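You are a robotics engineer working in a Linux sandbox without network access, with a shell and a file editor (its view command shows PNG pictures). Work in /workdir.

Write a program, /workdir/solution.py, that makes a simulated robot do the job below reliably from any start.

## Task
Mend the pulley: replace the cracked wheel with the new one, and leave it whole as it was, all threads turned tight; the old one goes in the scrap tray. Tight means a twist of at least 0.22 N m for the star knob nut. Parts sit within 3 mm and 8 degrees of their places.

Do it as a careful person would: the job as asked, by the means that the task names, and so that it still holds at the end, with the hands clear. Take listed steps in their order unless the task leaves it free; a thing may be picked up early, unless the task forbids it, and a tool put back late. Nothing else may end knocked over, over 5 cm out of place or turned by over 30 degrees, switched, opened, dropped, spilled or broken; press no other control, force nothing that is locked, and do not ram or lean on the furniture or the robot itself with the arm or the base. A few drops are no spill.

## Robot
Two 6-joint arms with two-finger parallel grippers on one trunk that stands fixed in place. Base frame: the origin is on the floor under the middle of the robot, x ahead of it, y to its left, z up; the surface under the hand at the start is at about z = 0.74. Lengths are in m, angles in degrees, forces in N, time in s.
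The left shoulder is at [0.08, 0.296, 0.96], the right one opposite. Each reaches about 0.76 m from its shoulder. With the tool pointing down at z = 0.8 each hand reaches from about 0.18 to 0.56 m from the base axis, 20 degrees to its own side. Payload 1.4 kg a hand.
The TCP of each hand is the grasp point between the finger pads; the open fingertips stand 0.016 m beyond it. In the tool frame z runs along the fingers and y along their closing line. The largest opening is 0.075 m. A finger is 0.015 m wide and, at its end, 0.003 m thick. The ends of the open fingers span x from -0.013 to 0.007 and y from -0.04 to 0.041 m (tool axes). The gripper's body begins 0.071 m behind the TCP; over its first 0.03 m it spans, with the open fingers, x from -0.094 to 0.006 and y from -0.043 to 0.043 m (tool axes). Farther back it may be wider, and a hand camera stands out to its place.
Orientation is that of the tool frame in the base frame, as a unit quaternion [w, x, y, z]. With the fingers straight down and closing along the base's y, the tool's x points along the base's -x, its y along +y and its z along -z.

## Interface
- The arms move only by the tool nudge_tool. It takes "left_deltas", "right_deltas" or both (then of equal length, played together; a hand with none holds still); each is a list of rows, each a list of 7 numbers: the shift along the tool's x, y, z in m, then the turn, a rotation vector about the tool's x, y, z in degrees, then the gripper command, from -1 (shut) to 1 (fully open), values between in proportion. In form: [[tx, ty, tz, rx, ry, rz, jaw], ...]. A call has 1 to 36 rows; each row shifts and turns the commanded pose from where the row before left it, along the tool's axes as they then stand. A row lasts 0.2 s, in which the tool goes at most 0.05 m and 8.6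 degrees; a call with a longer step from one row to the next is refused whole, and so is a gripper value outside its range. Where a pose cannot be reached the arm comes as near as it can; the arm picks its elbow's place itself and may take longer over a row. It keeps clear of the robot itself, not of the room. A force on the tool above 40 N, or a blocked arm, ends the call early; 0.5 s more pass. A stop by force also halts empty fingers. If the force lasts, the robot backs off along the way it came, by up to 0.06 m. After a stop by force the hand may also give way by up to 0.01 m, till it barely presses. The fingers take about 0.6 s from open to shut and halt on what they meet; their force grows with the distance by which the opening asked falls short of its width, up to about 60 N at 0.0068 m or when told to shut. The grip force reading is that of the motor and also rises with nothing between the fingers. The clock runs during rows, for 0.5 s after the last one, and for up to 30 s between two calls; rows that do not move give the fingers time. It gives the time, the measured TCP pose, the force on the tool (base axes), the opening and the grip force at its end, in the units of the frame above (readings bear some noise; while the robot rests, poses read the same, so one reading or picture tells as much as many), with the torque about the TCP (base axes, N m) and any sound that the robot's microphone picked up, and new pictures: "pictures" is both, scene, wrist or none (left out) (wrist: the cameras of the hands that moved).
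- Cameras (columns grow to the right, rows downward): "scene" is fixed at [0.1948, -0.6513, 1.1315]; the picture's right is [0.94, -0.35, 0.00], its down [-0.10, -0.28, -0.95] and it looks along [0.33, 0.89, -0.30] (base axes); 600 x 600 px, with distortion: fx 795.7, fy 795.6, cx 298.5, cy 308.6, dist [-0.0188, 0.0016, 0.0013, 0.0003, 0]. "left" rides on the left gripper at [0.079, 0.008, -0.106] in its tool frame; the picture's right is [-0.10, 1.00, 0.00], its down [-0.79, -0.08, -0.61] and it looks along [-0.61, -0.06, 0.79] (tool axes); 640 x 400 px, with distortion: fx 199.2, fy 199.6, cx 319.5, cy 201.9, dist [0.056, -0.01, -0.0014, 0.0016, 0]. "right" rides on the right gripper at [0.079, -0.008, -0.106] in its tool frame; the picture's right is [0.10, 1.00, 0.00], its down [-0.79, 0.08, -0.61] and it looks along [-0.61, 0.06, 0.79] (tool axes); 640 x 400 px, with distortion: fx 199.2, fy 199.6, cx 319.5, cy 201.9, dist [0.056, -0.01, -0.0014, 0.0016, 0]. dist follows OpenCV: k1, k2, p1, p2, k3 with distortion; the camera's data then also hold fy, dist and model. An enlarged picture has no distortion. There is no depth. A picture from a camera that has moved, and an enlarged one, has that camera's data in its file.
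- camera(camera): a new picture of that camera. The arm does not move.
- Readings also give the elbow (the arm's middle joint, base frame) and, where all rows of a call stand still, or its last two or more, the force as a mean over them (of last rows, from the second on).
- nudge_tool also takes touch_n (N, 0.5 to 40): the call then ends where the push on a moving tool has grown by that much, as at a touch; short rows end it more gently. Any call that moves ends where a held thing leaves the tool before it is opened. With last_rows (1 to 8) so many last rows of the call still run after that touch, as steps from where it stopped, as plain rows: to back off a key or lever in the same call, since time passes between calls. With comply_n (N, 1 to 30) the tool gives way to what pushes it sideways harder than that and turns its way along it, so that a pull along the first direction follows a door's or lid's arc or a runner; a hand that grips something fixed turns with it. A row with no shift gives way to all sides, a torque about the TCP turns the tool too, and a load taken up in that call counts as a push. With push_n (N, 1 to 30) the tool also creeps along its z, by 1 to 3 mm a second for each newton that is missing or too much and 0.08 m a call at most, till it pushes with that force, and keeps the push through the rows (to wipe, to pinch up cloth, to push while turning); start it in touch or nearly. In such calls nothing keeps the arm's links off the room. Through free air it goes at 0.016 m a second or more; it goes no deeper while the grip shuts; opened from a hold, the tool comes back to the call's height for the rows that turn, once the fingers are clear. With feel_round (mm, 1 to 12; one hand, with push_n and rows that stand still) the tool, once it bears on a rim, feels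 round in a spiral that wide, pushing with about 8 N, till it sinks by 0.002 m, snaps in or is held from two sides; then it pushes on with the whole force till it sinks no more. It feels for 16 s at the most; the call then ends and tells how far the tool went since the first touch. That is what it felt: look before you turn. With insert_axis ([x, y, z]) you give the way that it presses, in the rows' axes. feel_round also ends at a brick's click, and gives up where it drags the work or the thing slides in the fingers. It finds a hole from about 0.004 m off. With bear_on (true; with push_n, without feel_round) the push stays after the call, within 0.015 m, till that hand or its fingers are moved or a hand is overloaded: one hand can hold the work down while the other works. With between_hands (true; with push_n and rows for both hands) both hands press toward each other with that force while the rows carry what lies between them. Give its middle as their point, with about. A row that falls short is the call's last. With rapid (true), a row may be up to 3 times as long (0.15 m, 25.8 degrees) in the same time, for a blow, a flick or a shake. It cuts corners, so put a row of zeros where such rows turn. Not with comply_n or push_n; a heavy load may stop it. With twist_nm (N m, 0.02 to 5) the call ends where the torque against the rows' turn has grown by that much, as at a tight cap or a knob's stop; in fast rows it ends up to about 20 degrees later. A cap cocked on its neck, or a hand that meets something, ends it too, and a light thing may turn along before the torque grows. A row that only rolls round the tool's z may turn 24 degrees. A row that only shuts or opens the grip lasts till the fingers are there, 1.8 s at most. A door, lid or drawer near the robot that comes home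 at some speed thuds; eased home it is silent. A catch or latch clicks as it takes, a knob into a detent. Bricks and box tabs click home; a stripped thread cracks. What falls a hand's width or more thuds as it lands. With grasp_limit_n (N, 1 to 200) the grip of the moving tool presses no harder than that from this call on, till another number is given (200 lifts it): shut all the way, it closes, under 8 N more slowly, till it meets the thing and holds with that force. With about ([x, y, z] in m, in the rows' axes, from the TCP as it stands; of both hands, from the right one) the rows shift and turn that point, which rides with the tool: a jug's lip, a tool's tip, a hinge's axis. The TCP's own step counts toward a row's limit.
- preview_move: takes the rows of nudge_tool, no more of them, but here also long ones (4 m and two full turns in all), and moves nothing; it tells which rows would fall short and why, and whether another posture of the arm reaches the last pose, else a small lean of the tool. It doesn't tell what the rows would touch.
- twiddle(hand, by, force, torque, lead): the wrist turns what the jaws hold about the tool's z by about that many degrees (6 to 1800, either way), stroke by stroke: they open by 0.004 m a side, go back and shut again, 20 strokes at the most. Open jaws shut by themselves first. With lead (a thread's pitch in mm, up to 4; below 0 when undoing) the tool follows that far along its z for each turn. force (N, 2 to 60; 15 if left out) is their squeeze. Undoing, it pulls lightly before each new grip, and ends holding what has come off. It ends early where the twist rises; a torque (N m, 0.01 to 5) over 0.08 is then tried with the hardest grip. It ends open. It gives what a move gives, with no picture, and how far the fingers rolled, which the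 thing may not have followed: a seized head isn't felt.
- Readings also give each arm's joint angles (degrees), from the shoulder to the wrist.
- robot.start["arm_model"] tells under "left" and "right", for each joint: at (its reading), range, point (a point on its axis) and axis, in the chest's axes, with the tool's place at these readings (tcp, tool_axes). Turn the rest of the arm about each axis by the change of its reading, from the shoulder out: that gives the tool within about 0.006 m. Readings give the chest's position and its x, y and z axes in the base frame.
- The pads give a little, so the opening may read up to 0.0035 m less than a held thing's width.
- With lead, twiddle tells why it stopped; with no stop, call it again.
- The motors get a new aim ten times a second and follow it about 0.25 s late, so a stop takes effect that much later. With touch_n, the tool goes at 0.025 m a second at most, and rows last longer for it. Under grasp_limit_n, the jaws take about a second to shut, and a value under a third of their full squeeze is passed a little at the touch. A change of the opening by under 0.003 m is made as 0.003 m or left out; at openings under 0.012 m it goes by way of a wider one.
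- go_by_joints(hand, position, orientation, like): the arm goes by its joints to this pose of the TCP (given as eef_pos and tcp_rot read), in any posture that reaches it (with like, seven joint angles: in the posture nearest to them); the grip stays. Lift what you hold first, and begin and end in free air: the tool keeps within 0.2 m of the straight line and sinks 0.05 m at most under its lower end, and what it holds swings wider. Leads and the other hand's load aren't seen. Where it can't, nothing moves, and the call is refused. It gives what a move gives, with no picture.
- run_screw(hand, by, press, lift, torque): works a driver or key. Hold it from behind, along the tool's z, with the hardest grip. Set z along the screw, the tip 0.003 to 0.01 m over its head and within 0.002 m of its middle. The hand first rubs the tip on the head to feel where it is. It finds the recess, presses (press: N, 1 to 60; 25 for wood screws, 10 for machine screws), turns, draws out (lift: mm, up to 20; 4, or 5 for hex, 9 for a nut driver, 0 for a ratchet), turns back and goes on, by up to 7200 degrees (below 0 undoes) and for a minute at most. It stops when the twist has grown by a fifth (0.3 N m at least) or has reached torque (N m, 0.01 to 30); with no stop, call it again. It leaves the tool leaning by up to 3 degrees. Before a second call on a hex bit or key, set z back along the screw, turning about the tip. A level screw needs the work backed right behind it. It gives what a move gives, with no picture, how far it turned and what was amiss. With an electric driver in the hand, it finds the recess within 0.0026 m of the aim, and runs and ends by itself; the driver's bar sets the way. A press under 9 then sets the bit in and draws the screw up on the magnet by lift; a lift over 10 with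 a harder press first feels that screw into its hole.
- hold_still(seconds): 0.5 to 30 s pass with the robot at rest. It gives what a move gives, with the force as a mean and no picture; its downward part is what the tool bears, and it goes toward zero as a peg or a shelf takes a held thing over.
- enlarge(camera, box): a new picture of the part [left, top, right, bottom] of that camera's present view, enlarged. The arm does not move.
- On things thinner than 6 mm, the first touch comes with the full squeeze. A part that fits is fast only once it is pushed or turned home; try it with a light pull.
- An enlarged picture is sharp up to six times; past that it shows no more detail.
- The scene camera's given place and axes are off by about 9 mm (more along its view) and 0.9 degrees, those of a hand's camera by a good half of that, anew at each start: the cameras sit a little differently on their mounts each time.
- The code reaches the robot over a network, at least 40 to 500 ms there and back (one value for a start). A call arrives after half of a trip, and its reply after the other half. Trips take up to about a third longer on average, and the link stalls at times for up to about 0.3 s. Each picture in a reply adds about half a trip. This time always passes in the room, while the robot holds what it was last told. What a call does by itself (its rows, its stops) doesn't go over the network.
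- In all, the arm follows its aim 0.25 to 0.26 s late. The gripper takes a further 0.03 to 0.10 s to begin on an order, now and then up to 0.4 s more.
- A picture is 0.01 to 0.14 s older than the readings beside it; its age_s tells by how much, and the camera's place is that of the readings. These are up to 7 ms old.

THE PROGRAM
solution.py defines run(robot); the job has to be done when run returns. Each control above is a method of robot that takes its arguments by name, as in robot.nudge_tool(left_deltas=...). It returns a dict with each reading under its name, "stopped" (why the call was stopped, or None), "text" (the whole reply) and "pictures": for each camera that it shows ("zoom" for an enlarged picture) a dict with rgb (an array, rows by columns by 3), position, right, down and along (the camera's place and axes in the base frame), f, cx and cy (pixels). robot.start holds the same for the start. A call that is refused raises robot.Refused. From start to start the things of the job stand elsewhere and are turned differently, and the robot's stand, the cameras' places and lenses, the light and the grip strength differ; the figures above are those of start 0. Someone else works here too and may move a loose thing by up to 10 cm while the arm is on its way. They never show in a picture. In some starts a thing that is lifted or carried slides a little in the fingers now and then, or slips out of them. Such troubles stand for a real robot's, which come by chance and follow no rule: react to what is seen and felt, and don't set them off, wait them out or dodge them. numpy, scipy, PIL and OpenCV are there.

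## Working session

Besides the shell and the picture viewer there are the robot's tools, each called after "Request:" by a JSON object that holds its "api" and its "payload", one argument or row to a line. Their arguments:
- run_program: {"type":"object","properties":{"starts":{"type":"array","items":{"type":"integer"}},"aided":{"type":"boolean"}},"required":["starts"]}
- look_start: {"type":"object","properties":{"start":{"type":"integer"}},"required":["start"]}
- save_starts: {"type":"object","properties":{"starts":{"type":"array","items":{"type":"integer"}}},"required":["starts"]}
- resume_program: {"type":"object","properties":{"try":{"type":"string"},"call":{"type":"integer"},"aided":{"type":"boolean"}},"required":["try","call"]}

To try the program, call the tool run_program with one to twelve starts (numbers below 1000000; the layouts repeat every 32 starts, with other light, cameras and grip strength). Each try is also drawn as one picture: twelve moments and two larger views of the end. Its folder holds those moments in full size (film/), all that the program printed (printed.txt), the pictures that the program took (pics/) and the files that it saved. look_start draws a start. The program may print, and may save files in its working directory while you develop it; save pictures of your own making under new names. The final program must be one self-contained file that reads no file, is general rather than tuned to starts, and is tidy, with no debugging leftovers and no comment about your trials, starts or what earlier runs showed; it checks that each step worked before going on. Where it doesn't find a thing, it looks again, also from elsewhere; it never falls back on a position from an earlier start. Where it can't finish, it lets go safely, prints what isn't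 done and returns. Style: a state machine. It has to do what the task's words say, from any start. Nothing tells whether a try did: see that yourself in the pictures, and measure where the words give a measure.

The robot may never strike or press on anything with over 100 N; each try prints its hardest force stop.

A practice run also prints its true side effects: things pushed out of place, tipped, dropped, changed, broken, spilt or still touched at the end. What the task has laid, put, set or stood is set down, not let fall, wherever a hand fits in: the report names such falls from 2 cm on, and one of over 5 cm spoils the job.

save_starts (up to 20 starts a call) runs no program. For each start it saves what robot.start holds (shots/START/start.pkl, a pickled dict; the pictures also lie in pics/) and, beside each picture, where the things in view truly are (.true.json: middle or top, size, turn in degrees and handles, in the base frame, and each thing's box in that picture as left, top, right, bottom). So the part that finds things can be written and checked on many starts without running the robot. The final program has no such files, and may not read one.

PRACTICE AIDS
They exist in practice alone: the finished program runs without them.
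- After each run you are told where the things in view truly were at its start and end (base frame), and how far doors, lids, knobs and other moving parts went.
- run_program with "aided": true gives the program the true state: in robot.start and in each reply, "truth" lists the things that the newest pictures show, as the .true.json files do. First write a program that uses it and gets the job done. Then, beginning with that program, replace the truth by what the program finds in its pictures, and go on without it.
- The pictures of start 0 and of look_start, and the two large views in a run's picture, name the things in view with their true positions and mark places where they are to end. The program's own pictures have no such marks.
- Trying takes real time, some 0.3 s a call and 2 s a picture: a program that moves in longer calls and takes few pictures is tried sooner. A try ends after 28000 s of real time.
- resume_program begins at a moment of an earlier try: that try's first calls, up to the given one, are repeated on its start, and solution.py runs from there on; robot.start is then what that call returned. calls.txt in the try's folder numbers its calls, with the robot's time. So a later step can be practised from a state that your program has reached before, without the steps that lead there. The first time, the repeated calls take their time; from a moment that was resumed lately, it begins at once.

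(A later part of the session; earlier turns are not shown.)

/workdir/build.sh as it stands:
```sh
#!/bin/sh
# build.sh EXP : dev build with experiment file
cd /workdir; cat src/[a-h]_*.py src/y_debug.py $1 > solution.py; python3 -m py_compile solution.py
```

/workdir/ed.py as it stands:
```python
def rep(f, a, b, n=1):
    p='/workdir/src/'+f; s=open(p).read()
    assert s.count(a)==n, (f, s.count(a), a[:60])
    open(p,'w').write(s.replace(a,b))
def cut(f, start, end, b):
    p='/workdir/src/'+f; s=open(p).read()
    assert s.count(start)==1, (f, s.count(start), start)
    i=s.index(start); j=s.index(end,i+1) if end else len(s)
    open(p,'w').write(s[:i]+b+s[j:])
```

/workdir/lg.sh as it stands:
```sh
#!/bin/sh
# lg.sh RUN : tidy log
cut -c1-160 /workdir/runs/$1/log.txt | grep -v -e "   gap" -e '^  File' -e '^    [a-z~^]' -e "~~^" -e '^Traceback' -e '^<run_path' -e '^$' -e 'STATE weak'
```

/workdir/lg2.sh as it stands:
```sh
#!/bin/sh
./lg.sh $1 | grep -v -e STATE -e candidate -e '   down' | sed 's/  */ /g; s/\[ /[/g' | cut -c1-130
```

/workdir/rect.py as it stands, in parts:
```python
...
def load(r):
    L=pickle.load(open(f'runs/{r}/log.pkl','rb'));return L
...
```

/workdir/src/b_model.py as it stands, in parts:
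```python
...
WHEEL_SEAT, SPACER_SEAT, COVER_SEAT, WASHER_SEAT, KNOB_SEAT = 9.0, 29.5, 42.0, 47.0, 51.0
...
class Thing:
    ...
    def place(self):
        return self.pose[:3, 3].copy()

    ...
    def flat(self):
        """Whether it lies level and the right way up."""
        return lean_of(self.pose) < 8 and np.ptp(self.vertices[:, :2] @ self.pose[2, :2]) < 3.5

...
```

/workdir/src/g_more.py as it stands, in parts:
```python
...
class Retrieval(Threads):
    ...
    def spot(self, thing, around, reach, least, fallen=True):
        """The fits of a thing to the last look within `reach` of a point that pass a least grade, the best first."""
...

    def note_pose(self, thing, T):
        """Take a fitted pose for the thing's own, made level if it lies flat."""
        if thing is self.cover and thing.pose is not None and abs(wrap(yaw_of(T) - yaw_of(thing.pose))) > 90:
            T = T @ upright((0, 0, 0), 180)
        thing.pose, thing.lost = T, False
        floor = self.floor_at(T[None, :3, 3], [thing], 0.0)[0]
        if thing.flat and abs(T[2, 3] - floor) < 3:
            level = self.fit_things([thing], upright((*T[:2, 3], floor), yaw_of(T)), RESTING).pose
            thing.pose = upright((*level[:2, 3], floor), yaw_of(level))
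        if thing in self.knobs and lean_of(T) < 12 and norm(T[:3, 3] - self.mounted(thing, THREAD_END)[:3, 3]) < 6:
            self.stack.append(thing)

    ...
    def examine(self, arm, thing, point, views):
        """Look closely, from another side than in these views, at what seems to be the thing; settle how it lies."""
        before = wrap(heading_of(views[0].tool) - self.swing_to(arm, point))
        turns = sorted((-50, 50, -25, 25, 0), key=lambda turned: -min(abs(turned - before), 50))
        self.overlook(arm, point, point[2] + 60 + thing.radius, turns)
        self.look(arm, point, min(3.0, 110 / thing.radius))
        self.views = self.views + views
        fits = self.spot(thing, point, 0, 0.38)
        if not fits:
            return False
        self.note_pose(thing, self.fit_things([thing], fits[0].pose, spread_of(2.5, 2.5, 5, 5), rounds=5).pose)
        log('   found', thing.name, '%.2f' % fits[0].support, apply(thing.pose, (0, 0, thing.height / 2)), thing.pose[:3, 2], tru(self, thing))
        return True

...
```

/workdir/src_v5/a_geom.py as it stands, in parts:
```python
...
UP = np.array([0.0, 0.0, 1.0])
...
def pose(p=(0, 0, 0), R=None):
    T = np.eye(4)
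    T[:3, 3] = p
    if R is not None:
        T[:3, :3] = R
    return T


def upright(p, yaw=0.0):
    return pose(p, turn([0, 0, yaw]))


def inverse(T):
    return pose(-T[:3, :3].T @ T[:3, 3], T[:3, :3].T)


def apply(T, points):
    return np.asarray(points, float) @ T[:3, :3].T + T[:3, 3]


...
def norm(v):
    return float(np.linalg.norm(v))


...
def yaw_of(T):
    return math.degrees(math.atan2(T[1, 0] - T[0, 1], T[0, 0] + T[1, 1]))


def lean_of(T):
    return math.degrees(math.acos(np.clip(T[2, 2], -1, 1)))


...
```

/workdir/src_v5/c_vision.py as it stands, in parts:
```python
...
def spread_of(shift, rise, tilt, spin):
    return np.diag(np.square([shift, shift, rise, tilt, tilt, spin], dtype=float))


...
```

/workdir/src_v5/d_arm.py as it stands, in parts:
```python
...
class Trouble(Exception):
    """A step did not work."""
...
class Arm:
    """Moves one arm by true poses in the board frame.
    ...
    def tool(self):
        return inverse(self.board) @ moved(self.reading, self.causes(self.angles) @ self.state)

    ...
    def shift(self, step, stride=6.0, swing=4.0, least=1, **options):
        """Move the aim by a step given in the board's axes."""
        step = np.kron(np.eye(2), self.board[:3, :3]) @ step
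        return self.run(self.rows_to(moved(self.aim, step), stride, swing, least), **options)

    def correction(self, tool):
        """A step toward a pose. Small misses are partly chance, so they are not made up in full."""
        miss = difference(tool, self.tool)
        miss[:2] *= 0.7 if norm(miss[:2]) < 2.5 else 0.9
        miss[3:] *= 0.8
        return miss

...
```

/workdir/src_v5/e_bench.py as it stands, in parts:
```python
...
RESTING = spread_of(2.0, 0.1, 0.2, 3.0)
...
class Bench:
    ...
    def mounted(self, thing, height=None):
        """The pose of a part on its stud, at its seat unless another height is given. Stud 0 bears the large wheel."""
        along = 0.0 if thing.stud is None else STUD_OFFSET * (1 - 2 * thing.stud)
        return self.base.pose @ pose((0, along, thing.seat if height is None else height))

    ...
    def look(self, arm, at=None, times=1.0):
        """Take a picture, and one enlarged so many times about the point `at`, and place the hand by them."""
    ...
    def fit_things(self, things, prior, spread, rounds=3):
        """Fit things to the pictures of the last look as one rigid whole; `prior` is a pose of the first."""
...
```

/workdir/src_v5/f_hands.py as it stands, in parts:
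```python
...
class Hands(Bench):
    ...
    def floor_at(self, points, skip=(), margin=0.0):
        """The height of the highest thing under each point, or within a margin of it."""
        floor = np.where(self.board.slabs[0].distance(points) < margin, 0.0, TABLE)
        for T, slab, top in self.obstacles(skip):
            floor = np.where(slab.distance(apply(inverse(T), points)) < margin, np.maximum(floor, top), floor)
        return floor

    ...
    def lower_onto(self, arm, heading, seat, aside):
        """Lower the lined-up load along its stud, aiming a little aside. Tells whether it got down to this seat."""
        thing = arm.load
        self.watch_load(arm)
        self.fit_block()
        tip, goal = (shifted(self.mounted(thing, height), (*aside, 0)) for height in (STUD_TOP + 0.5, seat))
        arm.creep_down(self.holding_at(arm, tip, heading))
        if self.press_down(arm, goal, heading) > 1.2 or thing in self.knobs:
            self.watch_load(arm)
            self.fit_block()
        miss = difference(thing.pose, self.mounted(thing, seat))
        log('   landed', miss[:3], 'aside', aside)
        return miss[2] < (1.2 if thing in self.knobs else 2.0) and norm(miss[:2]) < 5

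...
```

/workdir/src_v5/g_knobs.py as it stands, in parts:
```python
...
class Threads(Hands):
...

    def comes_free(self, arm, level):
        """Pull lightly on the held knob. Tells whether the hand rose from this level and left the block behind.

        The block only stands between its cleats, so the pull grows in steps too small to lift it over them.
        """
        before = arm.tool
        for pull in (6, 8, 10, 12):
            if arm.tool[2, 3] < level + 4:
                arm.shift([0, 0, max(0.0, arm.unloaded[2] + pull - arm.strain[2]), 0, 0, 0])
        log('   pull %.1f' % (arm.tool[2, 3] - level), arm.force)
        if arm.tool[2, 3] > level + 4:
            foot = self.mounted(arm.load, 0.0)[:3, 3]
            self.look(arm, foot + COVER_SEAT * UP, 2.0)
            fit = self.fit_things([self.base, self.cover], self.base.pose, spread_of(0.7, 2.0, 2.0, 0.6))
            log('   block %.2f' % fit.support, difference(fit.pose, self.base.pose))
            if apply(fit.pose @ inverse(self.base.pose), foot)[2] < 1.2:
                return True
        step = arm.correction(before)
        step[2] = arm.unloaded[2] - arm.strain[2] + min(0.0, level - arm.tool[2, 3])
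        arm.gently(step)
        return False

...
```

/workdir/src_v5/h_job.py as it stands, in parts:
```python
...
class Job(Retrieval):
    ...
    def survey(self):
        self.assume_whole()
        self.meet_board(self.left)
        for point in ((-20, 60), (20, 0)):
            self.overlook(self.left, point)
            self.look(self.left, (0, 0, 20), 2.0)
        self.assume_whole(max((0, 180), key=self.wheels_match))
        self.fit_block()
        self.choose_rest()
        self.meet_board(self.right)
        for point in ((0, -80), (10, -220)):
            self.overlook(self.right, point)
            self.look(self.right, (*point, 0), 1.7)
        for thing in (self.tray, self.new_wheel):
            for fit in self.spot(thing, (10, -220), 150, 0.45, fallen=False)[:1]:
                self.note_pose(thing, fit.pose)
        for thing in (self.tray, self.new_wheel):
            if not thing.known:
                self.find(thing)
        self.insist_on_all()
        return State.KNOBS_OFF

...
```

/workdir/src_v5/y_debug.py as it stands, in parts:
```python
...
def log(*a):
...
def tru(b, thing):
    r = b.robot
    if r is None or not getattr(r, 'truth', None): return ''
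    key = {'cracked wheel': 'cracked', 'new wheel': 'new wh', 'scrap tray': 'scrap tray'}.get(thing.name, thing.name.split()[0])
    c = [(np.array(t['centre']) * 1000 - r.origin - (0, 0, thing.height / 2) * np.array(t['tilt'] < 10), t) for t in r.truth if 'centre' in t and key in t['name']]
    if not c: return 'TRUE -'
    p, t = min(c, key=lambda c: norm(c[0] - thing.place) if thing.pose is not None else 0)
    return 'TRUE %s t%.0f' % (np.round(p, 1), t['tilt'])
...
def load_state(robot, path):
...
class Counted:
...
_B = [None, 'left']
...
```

```bash
cd /workdir; ls runs/032_start13/*.pkl | head -30 | xargs -n1 basename | tr '\n' ' '; cat > /tmp/a.py <<'EOF'
exec(open('/workdir/off.py').read())
import glob
for d in sorted(glob.glob('/workdir/runs/032_*')):
    f=sorted(glob.glob(d+'/st*KNOBS_OFF.pkl'))[0]
    b=load_state(None,f)
    print(d[-8:], 'tray',b.tray.place,'%.1f'%lean_of(b.tray.pose),b.tray.flat,'wheel',b.new_wheel.place,'%.1f'%lean_of(b.new_wheel.pose),b.new_wheel.flat)
EOF
python3 /tmp/a.py
for d in runs/03[12]_* runs/029_*; do ./lg.sh ${d#runs/} | sed 's/  */ /g; s/\[ /[/g' | awk -v n=${d#runs/} '/== KNOBS_ON/{f=1} /== (RECOVER|REBUILD|INSPECT)/{f=0} f&&/^ load/{l=$0; sub(/.*TRUE/,"",l)} f&&/landed/{s=$0; getline a; getline b2; print n, s, "|", l, "|", substr(a,1,10), "|", substr(b2,1,10)}'; done | sed 's/landed//; s/aside//' | cut -c1-120
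```

```text
exc.pkl spot1.pkl spot2.pkl st001_SURVEY.pkl st002_KNOBS_OFF.pkl st003_STRIP.pkl st004_SCRAP.pkl st005_trouble.pkl st007_RECOVER.pkl st008_SCRAP.pkl st009_trouble.pkl st011_RECOVER.pkl st012_SCRAP.pkl st013_trouble.pkl 2_start1 tray [   9.87 -290.31    0.  ] 0.0 True wheel [ -19.92 -165.07    0.  ] 0.0 True
_start13 tray [  10.3  -290.21    1.03] 2.0 False wheel [ -10.84 -180.89    0.  ] 0.0 True
_start17 tray [   9.69 -290.32    0.  ] 0.0 True wheel [ -19.9  -165.07    0.  ] 0.0 True
_start23 tray [   9.81 -290.2     0.  ] 0.0 True wheel [ -22.06 -144.83    0.  ] 0.0 True
_start24 tray [   9.71 -290.32    0.  ] 0.0 True wheel [ -19.92 -165.19    0.  ] 0.0 True
_start26 tray [   9.74 -290.28    0.  ] 0.0 True wheel [ -10.79 -150.94    0.  ] 0.0 True
_start27 tray [   9.86 -290.35    0.  ] 0.0 True wheel [ -19.89 -165.13    0.  ] 0.0 True
_start28 tray [   9.9  -290.39    0.  ] 0.0 True wheel [ -26.98 -121.09    0.  ] 0.0 True
_start30 tray [   9.69 -290.35    0.  ] 0.0 True wheel [ -25.93 -140.02    0.  ] 0.0 True
_start31 tray [   9.86 -290.36    0.  ] 0.0 True wheel [ -19.91 -165.08    0.  ] 0.0 True
2_start4 tray [   9.8  -290.29    0.  ] 0.0 True wheel [ -19.84 -165.06    0.  ] 0.0 True
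2_start8 tray [   9.87 -290.33    0.  ] 0.0 True wheel [ -28.97 -180.08    0.  ] 0.0 True
031_start1   [-0.33 0.02 0.45]  (0, 0) |  [0. 36. 55.5] t0 |  stroke -1 |  pull 8.4 
031_start14   [0.58 0.66 0.42]  (0, 0) |  [0. 36. 55.5] t0 |  stroke -1 |  pull 2.3 
031_start14   [-0.21 0.67 0.2 ]  (0, 0) |  [0. -36. 55.5] t0 |  stroke -1 |  pull 1.7 
031_start15   [0.33 -0.85 2.18]  (0, 0) |  [0. 35. 57.5] t5 |  pull 10.3 |  block 0.8
031_start15   [0.11 -0.78 0.76]  (0, 0) |  [0. 36. 56.5] t0 |  stroke -1 |  pull 1.3 
031_start15   [0.22 -0.87 0.78]  (0, 0) |  [0. -36. 55.5] t0 |  stroke -1 |  pull 1.0 
031_start17   [-0.11 0.92 -3.26]  (0, 0) |  [0. 37. 70.] t178 |  stroke -1 |  pull -3.1
031_start17   [-0.21 -0.14 0.65]  (0, 0) |  [0. -37. 55.5] t1 |  stroke -1 |  pull 1.0 
031_start21   [0.07 0.61 0.73]  (0, 0) |  [-1. 36. 56.5] t0 |  stroke -1 |  pull 0.6 
031_start21   [-0.16 0.72 0.56]  (0, 0) |  [0. -36. 55.5] t0 |  stroke -1 |  pull 1.3 
031_start22   [-0.22 0.08 0.58]  (0, 0) |  [0. 36. 55.5] t0 |  stroke -1 |  pull 1.4 
031_start22   [1.11 0.06 0.73]  (0, 0) |  [0. -36. 56.5] t1 |  stroke -1 |  pull 0.6 
031_start25   [0.03 -1.04 0.82]  (0, 0) |  [0. 37. 55.5] t0 |  stroke -1 |  pull -0.0
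031_start25   [1.06 -0.27 0.23]  (0, 0) |  [0. -36. 55.5] t0 |  stroke -1 |  pull 0.6 
031_start5   [-0.46 0.51 0.73]  (0, 0) |  [0. 36. 55.5] t0 |  stroke -1 |  pull 2.2 
031_start5   [0.21 0.01 2.23]  (0, 0) |  [0. -36. 56.5] t5 |  pull 8.8  |  block 0.8
031_start5   [-0.24 -0.15 2.42]  (0, 0) |  [0. -36. 56.5] t4 |  pull 7.8  |  block 0.7
031_start5   [-0.4 -0.01 1.33]  (0, 0) |  [0. -36. 55.5] t0 |  pull 2.7  |  stroke -1
031_start7   [-0.8 -0.8 2.34]  (0, 0) |  [0. 36. 57.5] t6 |  pull 6.0  |  block 0.7
031_start7   [-1.01 -1.24 1. ]  (0, 0) |  [1. 36. 55.5] t0 |  stroke -1 |  pull 0.3 
031_start7   [0.85 -0.73 0.89]  (0, 0) |  [0. -35. 56.5] t1 |  stroke -1 |  pull 4.4 
032_start1   [-0.42 -0.12 0.36]  (0, 0) |  [0. 37. 55.5] t0 |  stroke -1 |  pull 0.6 
032_start1   [2.31 0.14 0.02]  (0, 0) |  [0. -37. 56.5] t2 |  stroke -1 |  pull 0.5 
032_start23   [-0.12 0.48 0.63]  (0, 0) |  [0. 35. 55.5] t0 |  stroke -1 |  pull 1.4 
032_start23   [-1.63 -0.44 1.79]  (0, 0) |  [0. -36. 55.5] t0 |  pull 3.0  |  stroke -1
032_start23   [-0.95 -0.29 1.78]  (0, 0) |  [1. -37. 56.5] t1 |  pull 5.6  |  block 0.6
032_start23   [-1.05 -0.09 1.53]  (0, 0) |  [1. -36. 56.5] t1 |  pull 6.7  |  block 0.6
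032_start23   [-1.33 -0.02 1.4 ]  (-1.2, 0) |  [0. -36. 55.5] t0 |  pull 7.3  |  block 0.7
032_start23   [1.29 -1.86 2.45]  (1.2, 0) |  [3. -38. 57.5] t1 |  pull 7.9  |  block 0.7
032_start23   [-1.36 0.18 1.21]  (0, 1.2) |  [1. -36. 55.5] t0 |  pull 4.7  |  block 0.7
032_start23   [-1.05 -0.02 1.53]  (0, -1.2) |  [1. -36. 56.5] t1 |  pull 5.5  |  block 0.7
032_start23   [0.04 0.65 0.6 ]  (0, 0) |  [1. -37. 56.5] t1 |  stroke -1 |  pull 0.8 
032_start24   [0.22 0.39 0.57]  (0, 0) |  [-1. 36. 56.5] t0 |  stroke -1 |  pull 0.4 
032_start24   [-0.46 -0.4 1.33]  (0, 0) |  [0. -37. 56.5] t1 |  pull 7.6  |  block 0.8
032_start24   [-0.47 0.03 1.14]  (0, 0) |  [0. -36. 56.5] t0 |  stroke -1 |  pull 0.6 
032_start26   [0.72 -0.83 0.44]  (0, 0) |  [0. 36. 56.5] t1 |  stroke -1 |  pull 2.5 
032_start26   [0.18 -0.95 0.59]  (0, 0) |  [-1. -35. 56.5] t0 |  stroke -1 |  pull 1.4 
032_start27   [-0.9 -0.54 0.81]  (0, 0) |  [0. 36. 56.5] t1 |  stroke -1 |  pull -0.1
032_start27   [0.67 -0.74 0.79]  (0, 0) |  [0. -36. 55.5] t0 |  stroke -1 |  pull 0.7 
032_start28   [-1.1 -1.91 1.87]  (0, 0) |  [1. 36. 56.5] t1 |  pull 4.1  |  block 0.7
032_start28   [-1.22 -0.61 1.39]  (0, 0) |  [0. 36. 55.5] t0 |  pull 5.5  |  block 0.8
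032_start28   [-0.16 -0.22 1.36]  (0, 0) |  [-1. 36. 56.5] t0 |  pull 7.7  |  block 0.8
032_start28   [-1.5 -1.05 2.4 ]  (-1.2, 0) |  [0. 36. 56.5] t5 |  pull 4.8  |  block 0.8
032_start28   [0.62 -0.48 3.03]  (1.2, 0) |  [2. 38. 57.5] t2 |  pull 5.3  |  block 0.8
032_start28   [-0.13 0.46 3.02]  (0, 1.2) |  [2. 39. 57.5] t2 |  pull 6.8  |  block 0.8
032_start28   [-0.17 -1.05 1.43]  (0, -1.2) |  [0. 36. 55.5] t0 |  pull 7.4  |  block 0.8
032_start28   [0.34 -0.24 0.85]  (0, 0) |  [0. 36. 56.5] t0 |  stroke -1 |  pull 0.3 
032_start28   [0.4 -0.14 0.66]  (0, 0) |  [0. -36. 55.5] t0 |  stroke -1 |  pull 0.1 
032_start30   [-0.72 0.4 0.74]  (0, 0) |  [-1. 36. 56.5] t0 |  stroke -1 |  pull 0.9 
032_start30   [0.32 0.71 0.2 ]  (0, 0) |  [0. -37. 55.5] t0 |  stroke -1 |  pull 1.9 
032_start31   [-1.16 -0.96 0.94]  (0, 0) |  [-1. 36. 56.5] t1 |  stroke -1 |  pull 0.4 
032_start31   [0.54 -1.06 0.61]  (0, 0) |  [-1. -36. 56.5] t0 |  stroke -1 |  pull 0.8 
032_start4   [-0.57 -0.26 0.72]  (0, 0) |  [0. 36. 55.5] t0 |  stroke -1 |  pull 1.0 
032_start4   [0.94 0.53 1.2 ]  (0, 0) |  [0. -36. 56.5] t4 |  pull 8.4  |  block 0.7
032_start4   [0.53 0.4 0.17]  (0, 0) |  [0. -36. 56.5] t0 |  stroke -1 |  pull 0.7 
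032_start8   [-1. -0.48 0.74]  (0, 0) |  [0. 36. 56.5] t1 |  stroke -1 |  pull 0.5 
032_start8   [0.53 -0.81 -0. ]  (0, 0) |  [-1. -36. 55.5] t0 |  stroke -1 |  pull 3.1 
029_start0   [0.44 0.03 0.66]  (0, 0) |  [0. 35. 55.5] t0 |  stroke -1 |  pull 0.2 
029_start0   [-0.55 0.3 0.81]  (0, 0) |  [-1. -36. 56.5] t1 |  stroke -1 |  pull 0.5 
029_start11   [-0.25 0.62 0.65]  (0, 0) |  [0. 36. 55.5] t0 |  stroke -1 |  pull 0.8 
029_start11   [0.94 0.85 0.44]  (0, 0) |  [1. -36. 56.5] t0 |  stroke -1 |  pull 2.0 
029_start16   [0.09 0.22 0.83]  (0, 0) |  [0. 36. 55.5] t0 |  stroke -1 |  pull 0.5 
029_start16   [0.12 0.63 1.08]  (0, 0) |  [-2. -36. 56.5] t2 |  stroke -1 |  pull 2.5 
029_start19   [0.41 -0.6 0.92]  (0, 0) |  [0. 37. 56.5] t1 |  stroke -1 |  pull 0.7 
029_start19   [0.42 -0.53 0.97]  (0, 0) |  [-1. -36. 56.5] t1 |  stroke -1 |  pull 0.6 
029_start20   [-0.03 -0.07 1.23]  (0, 0) |  [0. 37. 56.5] t4 |  pull 8.6  |  block 0.7
029_start20   [0.58 -0.08 0.6 ]  (0, 0) |  [0. 36. 56.5] t1 |  stroke -1 |  pull 0.7 
029_start20   [0.23 0.31 0.16]  (0, 0) |  [1. -35. 56.5] t0 |  stroke -1 |  pull 2.5 
029_start6   [-0.53 -1.1 2.07]  (0, 0) |  [0. 36. 56.5] t4 |  pull 9.7  |  block 0.8
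029_start6   [1.81 -0.42 2.67]  (0, 0) |  [3. 37. 57.5] t2 |  pull 11.7 |  block 0.8
029_start6   [-0.4 -0.55 0.69]  (0, 0) |  [-1. 36. 55.5] t0 |  stroke -1 |  pull 1.4 
029_start6   [-0.14 -1.14 0.92]  (0, 0) |  [0. -36. 55.5] t0 |  stroke -1 |  pull 4.5 
029_start9   [0.75 -0.8 0.52]  (0, 0) |  [0. 36. 55.5] t0 |  stroke -1 |  pull 1.6 
029_start9   [-0. -0.58 0.52]  (0, 0) |  [-1. -36. 56.5] t0 |  stroke -1 |  pull 1.3 
```

```bash
cd /workdir; for s in 31 8; do ./lg2.sh 032_start$s | grep -B12 -A8 "not where it" | cut -c1-120; echo; done; ./lg2.sh 032_start17 | grep -B6 -A14 DROP | cut -c1-120
```

```text
 sight spacer 1 0.88 78 [-78.45 -10.64 -0.01] lean 0.0 TRUE [-78. -11. 0.] t0
 sight knob 2 0.80 142 [-80.37 41.23 0. ] lean 0.0 TRUE [-80. 41. -0.5] t0
 sight cracked wheel 0.84 530 [-0.64 36.31 8.99] lean 0.1 TRUE [0. 36. 9.] t0
 at [1.03 -0.25 0.26 -0.26 -0.45 0.08] F [0. -0.1 0.2]
 gripped 0.83 [0.33 -0.04 -0.03 0.19 0.33 -0. ]
 sight knob 2 0.89 74 [-80.45 41.3 -0. ] lean 0.0 TRUE [-80. 41. -0.5] t0
 load 0.73 267 [-170.49 40.64 33.42] change [0.14 0.13 0.04 0.31 -0.03 0. ] TRUE [-171. 41. 34.] t1
 sight knob 1 0.81 172 [-71.66 100.65 -0.01] lean 0.0 TRUE [-72. 101. -0.5] t0
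 sight cracked wheel 0.82 293 [-170.61 39.93 -9.01] lean 0.0 TRUE [-171. 40. -9.] t0
pick cracked wheel right merit 9.6 heading 59 tilt 18
 sight cracked wheel 0.10 294 [-170.27 40.66 -9. ] lean 0.0 TRUE [-198. 119. -9.] t0
 sight cracked wheel 0.07 592 [-169.56 40.05 -9. ] lean 0.0 TRUE [-198. 119. -9.] t0
!!TROUBLE SCRAP the cracked wheel is not where it should be
== RECOVER
 found cracked wheel 0.84 [-197.95 119.21 1. ] [0. -0. 1.] TRUE [-198. 119. -9.] t0
 sight cracked wheel 0.83 295 [-198.1 119.62 -9. ] lean 0.1 TRUE [-198. 119. -9.] t0
 sight spacer 1 0.87 52 [-77.89 -10.56 0. ] lean 0.0 TRUE [-78. -11. 0.] t0
 sight knob 1 0.93 145 [-71.89 101.19 -0.01] lean 0.0 TRUE [-72. 101. -0.5] t0
 sight knob 2 0.90 144 [-80.26 41.44 -0. ] lean 0.0 TRUE [-80. 41. -0.5] t0
 sight washer 1 0.76 98 [-74.72 161.42 -0. ] lean 0.0 TRUE [-75. 161. 0.] t0
== SCRAP

!!TROUBLE SCRAP the cracked wheel slipped out of the fingers
== RECOVER
 found cracked wheel 0.76 [-156.22 37.96 1. ] [0. -0. 1.] TRUE [-157. 38. -9.] t0
 sight cracked wheel 0.72 293 [-156.18 38.08 -9. ] lean 0.1 TRUE [-157. 38. -9.] t0
 sight spacer 1 0.91 78 [-77.58 -10.23 0. ] lean 0.0 TRUE [-77. -11. 0.] t0
 sight washer 1 0.72 98 [-74.97 161.67 -0. ] lean 0.0 TRUE [-75. 162. 0.] t0
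 sight knob 1 0.93 157 [-70.81 102.41 -0. ] lean 0.0 TRUE [-71. 102. -0.5] t0
 sight knob 2 0.93 136 [-80.66 41.43 -0.01] lean 0.0 TRUE [-81. 41. -0.5] t0
== SCRAP
pick cracked wheel right merit 9.6 heading 59 tilt 18
 sight cracked wheel 0.12 292 [-155.37 42.68 -8.99] lean 0.0 TRUE [-154. 123. -9.] t0
 sight cracked wheel 0.10 584 [-154.76 42.18 -9. ] lean 0.0 TRUE [-154. 123. -9.] t0
!!TROUBLE SCRAP the cracked wheel is not where it should be
== RECOVER
 found cracked wheel 0.81 [-153.15 122.78 1. ] [0. 0. 1.] TRUE [-154. 123. -9.] t0
 sight cracked wheel 0.75 295 [-153.11 123.18 -9. ] lean 0.0 TRUE [-154. 123. -9.] t0
 sight washer 1 0.75 97 [-74.81 162.2 -0. ] lean 0.0 TRUE [-75. 162. 0.] t0
 sight knob 1 0.93 138 [-70.74 102.34 -0.01] lean 0.0 TRUE [-71. 102. -0.5] t0
 sight knob 2 0.94 109 [-80.7 40.92 -0. ] lean 0.0 TRUE [-81. 41. -0.5] t0
 sight spacer 1 0.84 94 [-77.79 -10.3 -0. ] lean 0.0 TRUE [-77. -11. 0.] t0
== SCRAP

WITH DROPS
== SURVEY
calibrate 0.91 [2.78 -5.79 -3.76 -0.44 0.64 -0.29]
 first fit 0.80 799 [487. 76.06] (0, 0)
 first fit 0.30 765 [719.08 101.1 ] (0, 0)
met left [514.53 71.45 749.09]
way 0 0.6983471074380165
way 180 0.2892561983471074
calibrate 0.92 [-1.09 -2.7 10.18 -0.35 0.19 -0.25]
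 first fit 0.78 752 [496.14 60.31] (0, 0)
 first fit 0.26 720 [731.24 70.67] (0, 0)
met right [516.19 67.49 749.52]
== KNOBS_OFF
unscrew knob 1 -22.869435038363445 120 14
 sight knob 1 0.89 270 [-0.1 35.78 50.74] lean 0.2 TRUE [0. 36. 50.5] t0
--
 stroke 120 False Tz 0.0 rise 1.7 F [-1.7 0.6 -1.7]
 pull 2.2 [-1.8 1.1 -3.9]
 sight knob 2 0.91 146 [0.3 -34.87 56.13] lean 0.6 TRUE [0. -35. 55.5] t0
 stroke 120 False Tz -0.01 rise 6.5 F [-2.9 1.5 0. ]
 pull 6.5 [-2.9 1.5 0. ]
 block 0.87 [-0.61 -0.57 0.07 -0.13 0.58 -0.34]
 DROP knob 2 row 2 of 11
!!TROUBLE KNOBS_OFF the knob 2 slipped out of the fingers
== RECOVER
 on stud? 0.17 270 [-0.13 -35.46 55.08] TRUE [-59. -15. 10.] t180
 found knob 2 0.77 [-59.59 -15. 10.69] [-0.01 0.02 -1. ] TRUE [-59. -15. 10.] t180
 sight new wheel 0.74 293 [-19.59 -165.25 0.02] lean 0.1 TRUE [-20. -165. 0.] t0
 sight knob 1 0.91 150 [-71.93 99.82 -0.01] lean 0.0 TRUE [-71. 100. -0.5] t0
 sight knob 2 0.83 195 [-59.55 -15.81 21.11] lean 179.4 TRUE [-59. -15. 10.] t180
lay out knob 2 lean 179 -> 96 [-81.15 -20. 0. ]
pick knob 2 left merit 10.0 heading -45 tilt 47
 sight knob 2 0.77 195 [-59.45 -14.95 20.71] lean 178.2 TRUE [-59. -15. 10.] t180
 sight knob 2 0.71 394 [-58.51 -15.25 20.53] lean 179.4 TRUE [-59. -15. 10.] t180
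 at [0.04 -0.29 0.6 -0.14 -0.12 0.09] F [-0.4 -0.3 2.3]
 gripped 0.71 [0.82 0.75 0.18 0.23 -0.16 -0.33]
 sight new wheel 0.66 225 [-19.57 -165.58 0. ] lean 0.0 TRUE [-20. -165. 0.] t0
 DROP knob 2 row 0 of 5
!!TROUBLE RECOVER the knob 2 slipped out of the fingers
== RECOVER
 sight new wheel 0.73 293 [-19.79 -165.32 0.02] lean 0.1 TRUE [-20. -165. 0.] t0
 sight knob 1 0.91 149 [-71.87 99.93 -0.01] lean 0.0 TRUE [-71. 100. -0.5] t0
!!TROUBLE RECOVER the knob 2 is nowhere to be seen
== RECOVER
 sight knob 1 0.91 135 [-71.25 100.37 -0. ] lean 0.0 TRUE [-71. 100. -0.5] t0
!!TROUBLE RECOVER the knob 2 is nowhere to be seen
During handling of the above exception, another exception occurred:
 ~^^^^^^^
 ^^^^^^^^^^^^^^^^^^^^^^^^^
RuntimeError: same trouble again
```

```bash
cd /workdir; cat > /tmp/e.py <<'EOF'
from ed import *
rep('g_more.py','''    def note_pose(self, thing, T):
        """Take a fitted pose for the thing's own, made level if it lies flat."""
''','''    def note_pose(self, thing, fit):
        """Take a fitted pose for the thing's own, made level if it lies flat."""
        T = fit.pose
''')
rep('g_more.py','''        floor = self.floor_at(T[None, :3, 3], [thing], 0.0)[0]
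        if thing.flat and abs(T[2, 3] - floor) < 3:
            level = self.fit_things([thing], upright((*T[:2, 3], floor), yaw_of(T)), RESTING).pose
            thing.pose = upright((*level[:2, 3], floor), yaw_of(level))
''','''        floor = self.floor_at(T[None, :3, 3], self.things if thing is self.tray else [thing])[0]
        if thing is self.tray or lean_of(T) < 8 and abs(T[2, 3] - floor) < 3:
            level = self.fit_things([thing], upright((*T[:2, 3], floor), yaw_of(T)), RESTING)
            if thing is self.tray or thing.flat or level.support > fit.support - 0.05:
                thing.pose = upright((*level.pose[:2, 3], floor), yaw_of(level.pose))
''')
rep('g_more.py','spread_of(2.5, 2.5, 5, 5), rounds=5).pose)','spread_of(2.5, 2.5, 5, 5), rounds=5))')
rep('h_job.py','self.note_pose(thing, fit.pose)','self.note_pose(thing, fit)')
rep('f_hands.py','miss[2] < (1.2 if thing in self.knobs else 2.0) and','miss[2] < 2.0 and')
cut('g_knobs.py','''        if arm.tool[2, 3] > level + 4:
''','''        step = arm.correction(before)
''','''        if arm.tool[2, 3] > level + 4 and self.block_is_down(arm):
            arm.shift([0, 0, 2.5, 0, 0, 0])
            if self.block_is_down(arm):
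                return True
''')
rep('g_knobs.py','''    def comes_free(self, arm, level):
''','''    def block_is_down(self, arm):
        """Whether the block is seen to stand on the board under the held knob."""
        foot = self.mounted(arm.load, 0.0)[:3, 3]
        self.look(arm, foot + COVER_SEAT * UP, 2.0)
        fit = self.fit_things([self.base, self.cover], self.base.pose, spread_of(0.7, 2.0, 2.0, 0.6))
        log('   block %.2f foot %.2f' % (fit.support, apply(fit.pose @ inverse(self.base.pose), foot)[2]), 'knob %.1f' % arm.load.place[2], tru(self, arm.load))
        return apply(fit.pose @ inverse(self.base.pose), foot)[2] < 1.5

    def comes_free(self, arm, level):
''')
EOF
cat ed.py; PYTHONPATH=. python3 /tmp/e.py; sed -n '/def block_is_down/,/def unscrew/p' src/g_knobs.py; grep -h "   pull" runs/032_*/log.txt | awk '{print $2}' | sort -n | tr '\n' ' '
```

```text
def rep(f, a, b, n=1):
    p='/workdir/src/'+f; s=open(p).read()
    assert s.count(a)==n, (f, s.count(a), a[:60])
    open(p,'w').write(s.replace(a,b))
def cut(f, start, end, b):
    p='/workdir/src/'+f; s=open(p).read()
    assert s.count(start)==1, (f, s.count(start), start)
    i=s.index(start); j=s.index(end,i+1) if end else len(s)
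    open(p,'w').write(s[:i]+b+s[j:])
    def block_is_down(self, arm):
        """Whether the block is seen to stand on the board under the held knob."""
        foot = self.mounted(arm.load, 0.0)[:3, 3]
        self.look(arm, foot + COVER_SEAT * UP, 2.0)
        fit = self.fit_things([self.base, self.cover], self.base.pose, spread_of(0.7, 2.0, 2.0, 0.6))
        log('   block %.2f foot %.2f' % (fit.support, apply(fit.pose @ inverse(self.base.pose), foot)[2]), 'knob %.1f' % arm.load.place[2], tru(self, arm.load))
        return apply(fit.pose @ inverse(self.base.pose), foot)[2] < 1.5

    def comes_free(self, arm, level):
        """Pull lightly on the held knob. Tells whether the hand rose from this level and left the block behind.

        The block only stands between its cleats, so the pull grows in steps too small to lift it over them.
        """
        before = arm.tool
        for pull in (6, 8, 10, 12):
            if arm.tool[2, 3] < level + 4:
                arm.shift([0, 0, max(0.0, arm.unloaded[2] + pull - arm.strain[2]), 0, 0, 0])
        log('   pull %.1f' % (arm.tool[2, 3] - level), arm.force)
        if arm.tool[2, 3] > level + 4 and self.block_is_down(arm):
            arm.shift([0, 0, 2.5, 0, 0, 0])
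            if self.block_is_down(arm):
                return True
        step = arm.correction(before)
        step[2] = arm.unloaded[2] - arm.strain[2] + min(0.0, level - arm.tool[2, 3])
        arm.gently(step)
        return False

    def unscrew(self, arm, knob):
-0.1 0.1 0.3 0.4 0.4 0.5 0.5 0.6 0.6 0.6 0.7 0.7 0.8 0.8 0.8 0.9 0.9 1.0 1.0 1.0 1.0 1.0 1.1 1.1 1.1 1.1 1.1 1.2 1.2 1.2 1.2 1.2 1.3 1.3 1.3 1.3 1.3 1.3 1.3 1.3 1.4 1.4 1.4 1.4 1.4 1.4 1.4 1.5 1.5 1.5 1.5 1.6 1.6 1.6 1.6 1.7 1.7 1.7 1.7 1.7 1.7 1.7 1.8 1.8 1.8 1.8 1.8 1.9 1.9 1.9 2.0 2.2 2.5 2.5 3.0 3.1 4.1 4.5 4.6 4.6 4.7 4.8 5.3 5.3 5.3 5.4 5.5 5.5 5.5 5.6 5.6 6.0 6.0 6.0 6.1 6.3 6.5 6.7 6.7 6.8 7.0 7.2 7.3 7.3 7.4 7.4 7.6 7.7 7.9 8.0 8.3 8.4 9.0 10.1 10.6 11.4 
```

```bash
cd /workdir; python3 - <<'EOF'
import pickle,glob
for s in range(32):
    try: d=pickle.load(open(f'/workdir/shots/{s}/start.pkl','rb'))
    except Exception as e: continue
    print(s,d['left_eef_pos'],d['right_eef_pos'],end=' | ')
EOF
cat > exp_give.py <<'EOF'
@guarded
def run(robot):
    global MOST_FAILURES
    MOST_FAILURES = 2
    key = round(robot.start['left_eef_pos'][0], 3)
    name, skip = PLANS[min(PLANS, key=lambda k: norm(np.array(k) - np.r_[robot.start['left_eef_pos'], robot.start['right_eef_pos']]))]
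    run0, count = Arm.run, [0]
    def run(self, rows, picture=False, **k):
        out = run0(self, rows, picture, **k)
        if self.load is None: count[0] = 0
        elif self.load.name == name and len(_T) < 2 and not _R[0]:
            count[0] += 1
            if count[0] == skip: raise Trouble('injected %d' % len(_T))
        return out
    Arm.run = run
    _R = [False]; rec0 = Job.recover
    def rec(self):
        _R[0] = True
        try: return rec0(self)
        finally: _R[0] = False
    Job.recover = rec
    log('INJECT', name, skip)
    b=Job(Counted(robot)); _B[0]=b
    b.run(); log('END',b.robot.n,'calls cpu',time.process_time())
EOF
```

```text
0 [0.3173, 0.2362, 0.9681] [0.2666, -0.0625, 0.9936] | 1 [0.3112, 0.243, 1.0259] [0.2668, -0.0623, 0.9679] | 2 [0.3292, 0.2184, 0.9683] [0.3225, -0.0903, 0.968] | 3 [0.2501, 0.4754, 0.9667] [0.2637, -0.0721, 1.002] | 4 [0.3375, 0.2052, 0.9684] [0.2675, -0.0632, 0.9681] | 5 [0.3466, 0.1939, 0.9681] [0.267, -0.0668, 0.9679] | 6 [0.3315, 0.2147, 0.9683] [0.2709, -0.0418, 1.0035] | 7 [0.3141, 0.2393, 0.968] [0.2672, -0.0661, 0.9678] | 8 [0.3314, 0.215, 0.9684] [0.3176, -0.1002, 0.968] | 9 [0.2984, 0.1521, 0.969] [0.3041, -0.1405, 0.9679] | 10 [0.251, 0.4746, 0.9671] [0.3072, -0.1229, 0.9908] | 11 [0.2908, 0.2672, 0.9679] [0.2714, -0.0386, 0.9677] | 12 [0.3105, 0.2453, 0.9682] [0.2739, -0.0176, 0.9679] | 13 [0.3201, 0.2312, 0.968] [0.3214, -0.0874, 0.9674] | 14 [0.2338, 0.4927, 0.9672] [0.2659, -0.0652, 0.9675] | 15 [0.3484, 0.1836, 0.9682] [0.2707, -0.0466, 0.9683] | 16 [0.2926, 0.267, 0.968] [0.272, -0.0123, 0.9677] | 17 [0.2893, 0.1669, 1.0074] [0.2583, -0.0807, 1.003] | 18 [0.3486, 0.186, 0.9683] [0.2591, -0.0833, 0.9931] | 19 [0.2927, 0.1637, 1.0] [0.269, -0.0532, 0.9683] | 20 [0.3155, 0.3213, 0.9676] [0.2723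, -0.0095, 0.9929] | 21 [0.3164, 0.239, 1.0123] [0.2674, -0.0584, 1.0079] | 22 [0.3308, 0.2181, 1.0018] [0.2685, -0.0563, 0.9905] | 23 [0.2157, 0.5059, 1.0114] [0.2729, -0.0228, 0.9882] | 24 [0.2976, 0.1513, 0.9979] [0.3226, -0.0895, 0.9687] | 25 [0.3426, 0.3153, 0.9675] [0.2722, 0.0002, 0.9685] | 26 [0.2988, 0.1478, 0.9986] [0.3203, -0.0921, 0.9681] | 27 [0.3412, 0.198, 0.968] [0.2742, -0.0399, 0.9941] | 28 [0.3042, 0.246, 0.9679] [0.2709, -0.0446, 0.9686] | 29 [0.2913, 0.2661, 1.011] [0.2738, -0.018, 0.9685] | 30 [0.3415, 0.1991, 0.9684] [0.3215, -0.0872, 0.9679] | 31 [0.2901, 0.1651, 1.013] [0.2709, -0.0415, 0.9679] | 
```

```bash
cd /workdir; cat > exp_give.py <<'EOF'
PLANS = {(0.3173, 0.2362): ('knob 1', 1), (0.3292, 0.2184): ('washer 1', 3), (0.2501, 0.4754): ('cover', 3), (0.3466, 0.1939): ('cracked wheel', 3)}
@guarded
def run(robot):
    global MOST_FAILURES
    for key, (name, skip) in PLANS.items():
        if norm(np.array(key) - robot.start['left_eef_pos'][:2]) < 0.0003: break
    else: name = None
    if name:
        MOST_FAILURES = 2
        run0, count = Arm.run, [0]
        def run(self, rows, picture=False, **k):
            out = run0(self, rows, picture, **k)
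            if self.load is None: count[0] = 0
            elif self.load.name == name and len(_T) < 2 and not _R[0]:
                count[0] += 1
                if count[0] == skip: raise Trouble('injected %d' % len(_T))
            return out
        Arm.run = run
        _R = [False]; rec0 = Job.recover
        def rec(self):
            _R[0] = True
            try: return rec0(self)
            finally: _R[0] = False
        Job.recover = rec
        log('INJECT', name, skip)
    b=Job(Counted(robot)); _B[0]=b
    b.run(); log('END',b.robot.n,'calls cpu',time.process_time())
EOF
./build.sh exp_give.py; cat > /tmp/a.py <<'EOF'
exec(open('/workdir/off.py').read())
b=load_state(None,'/workdir/runs/032_start13/spot1.pkl')
for th in (b.tray,b.new_wheel):
    for fit in b.spot(th,(10,-220),150,0.45,fallen=False)[:1]:
        b.note_pose(th,fit); print(th.name,th.place,lean_of(th.pose),lean_of(fit.pose))
EOF
python3 /tmp/a.py; rm -rf src_v6; cp -r src src_v6
```

```text
      candidate scrap tray 0.95 0.86 208 [  10.73 -290.11   13.52] [0.03 0.01 1.  ]
      candidate scrap tray 0.95 0.86 208 [  10.73 -290.11   13.51] [0.03 0.01 1.  ]
scrap tray [   9.78 -290.23    0.  ] 0.0 1.9888461839056677
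      candidate new wheel 0.65 0.63 586 [ -11.17 -181.29   10.36] [-0.04 -0.04  1.  ]
      candidate new wheel 0.66 0.63 586 [ -11.22 -181.35   10.53] [-0.04 -0.05  1.  ]
      candidate new wheel 0.11 0.03 610 [ 169.44 -110.07    9.91] [-0.   -0.01  1.  ]
      candidate new wheel 0.12 0.04 574 [ -25.51 -274.82   34.94] [-0.    0.01  1.  ]
new wheel [ -10.84 -180.89    0.  ] 8.537736462515939e-07 3.1995711771162862
```

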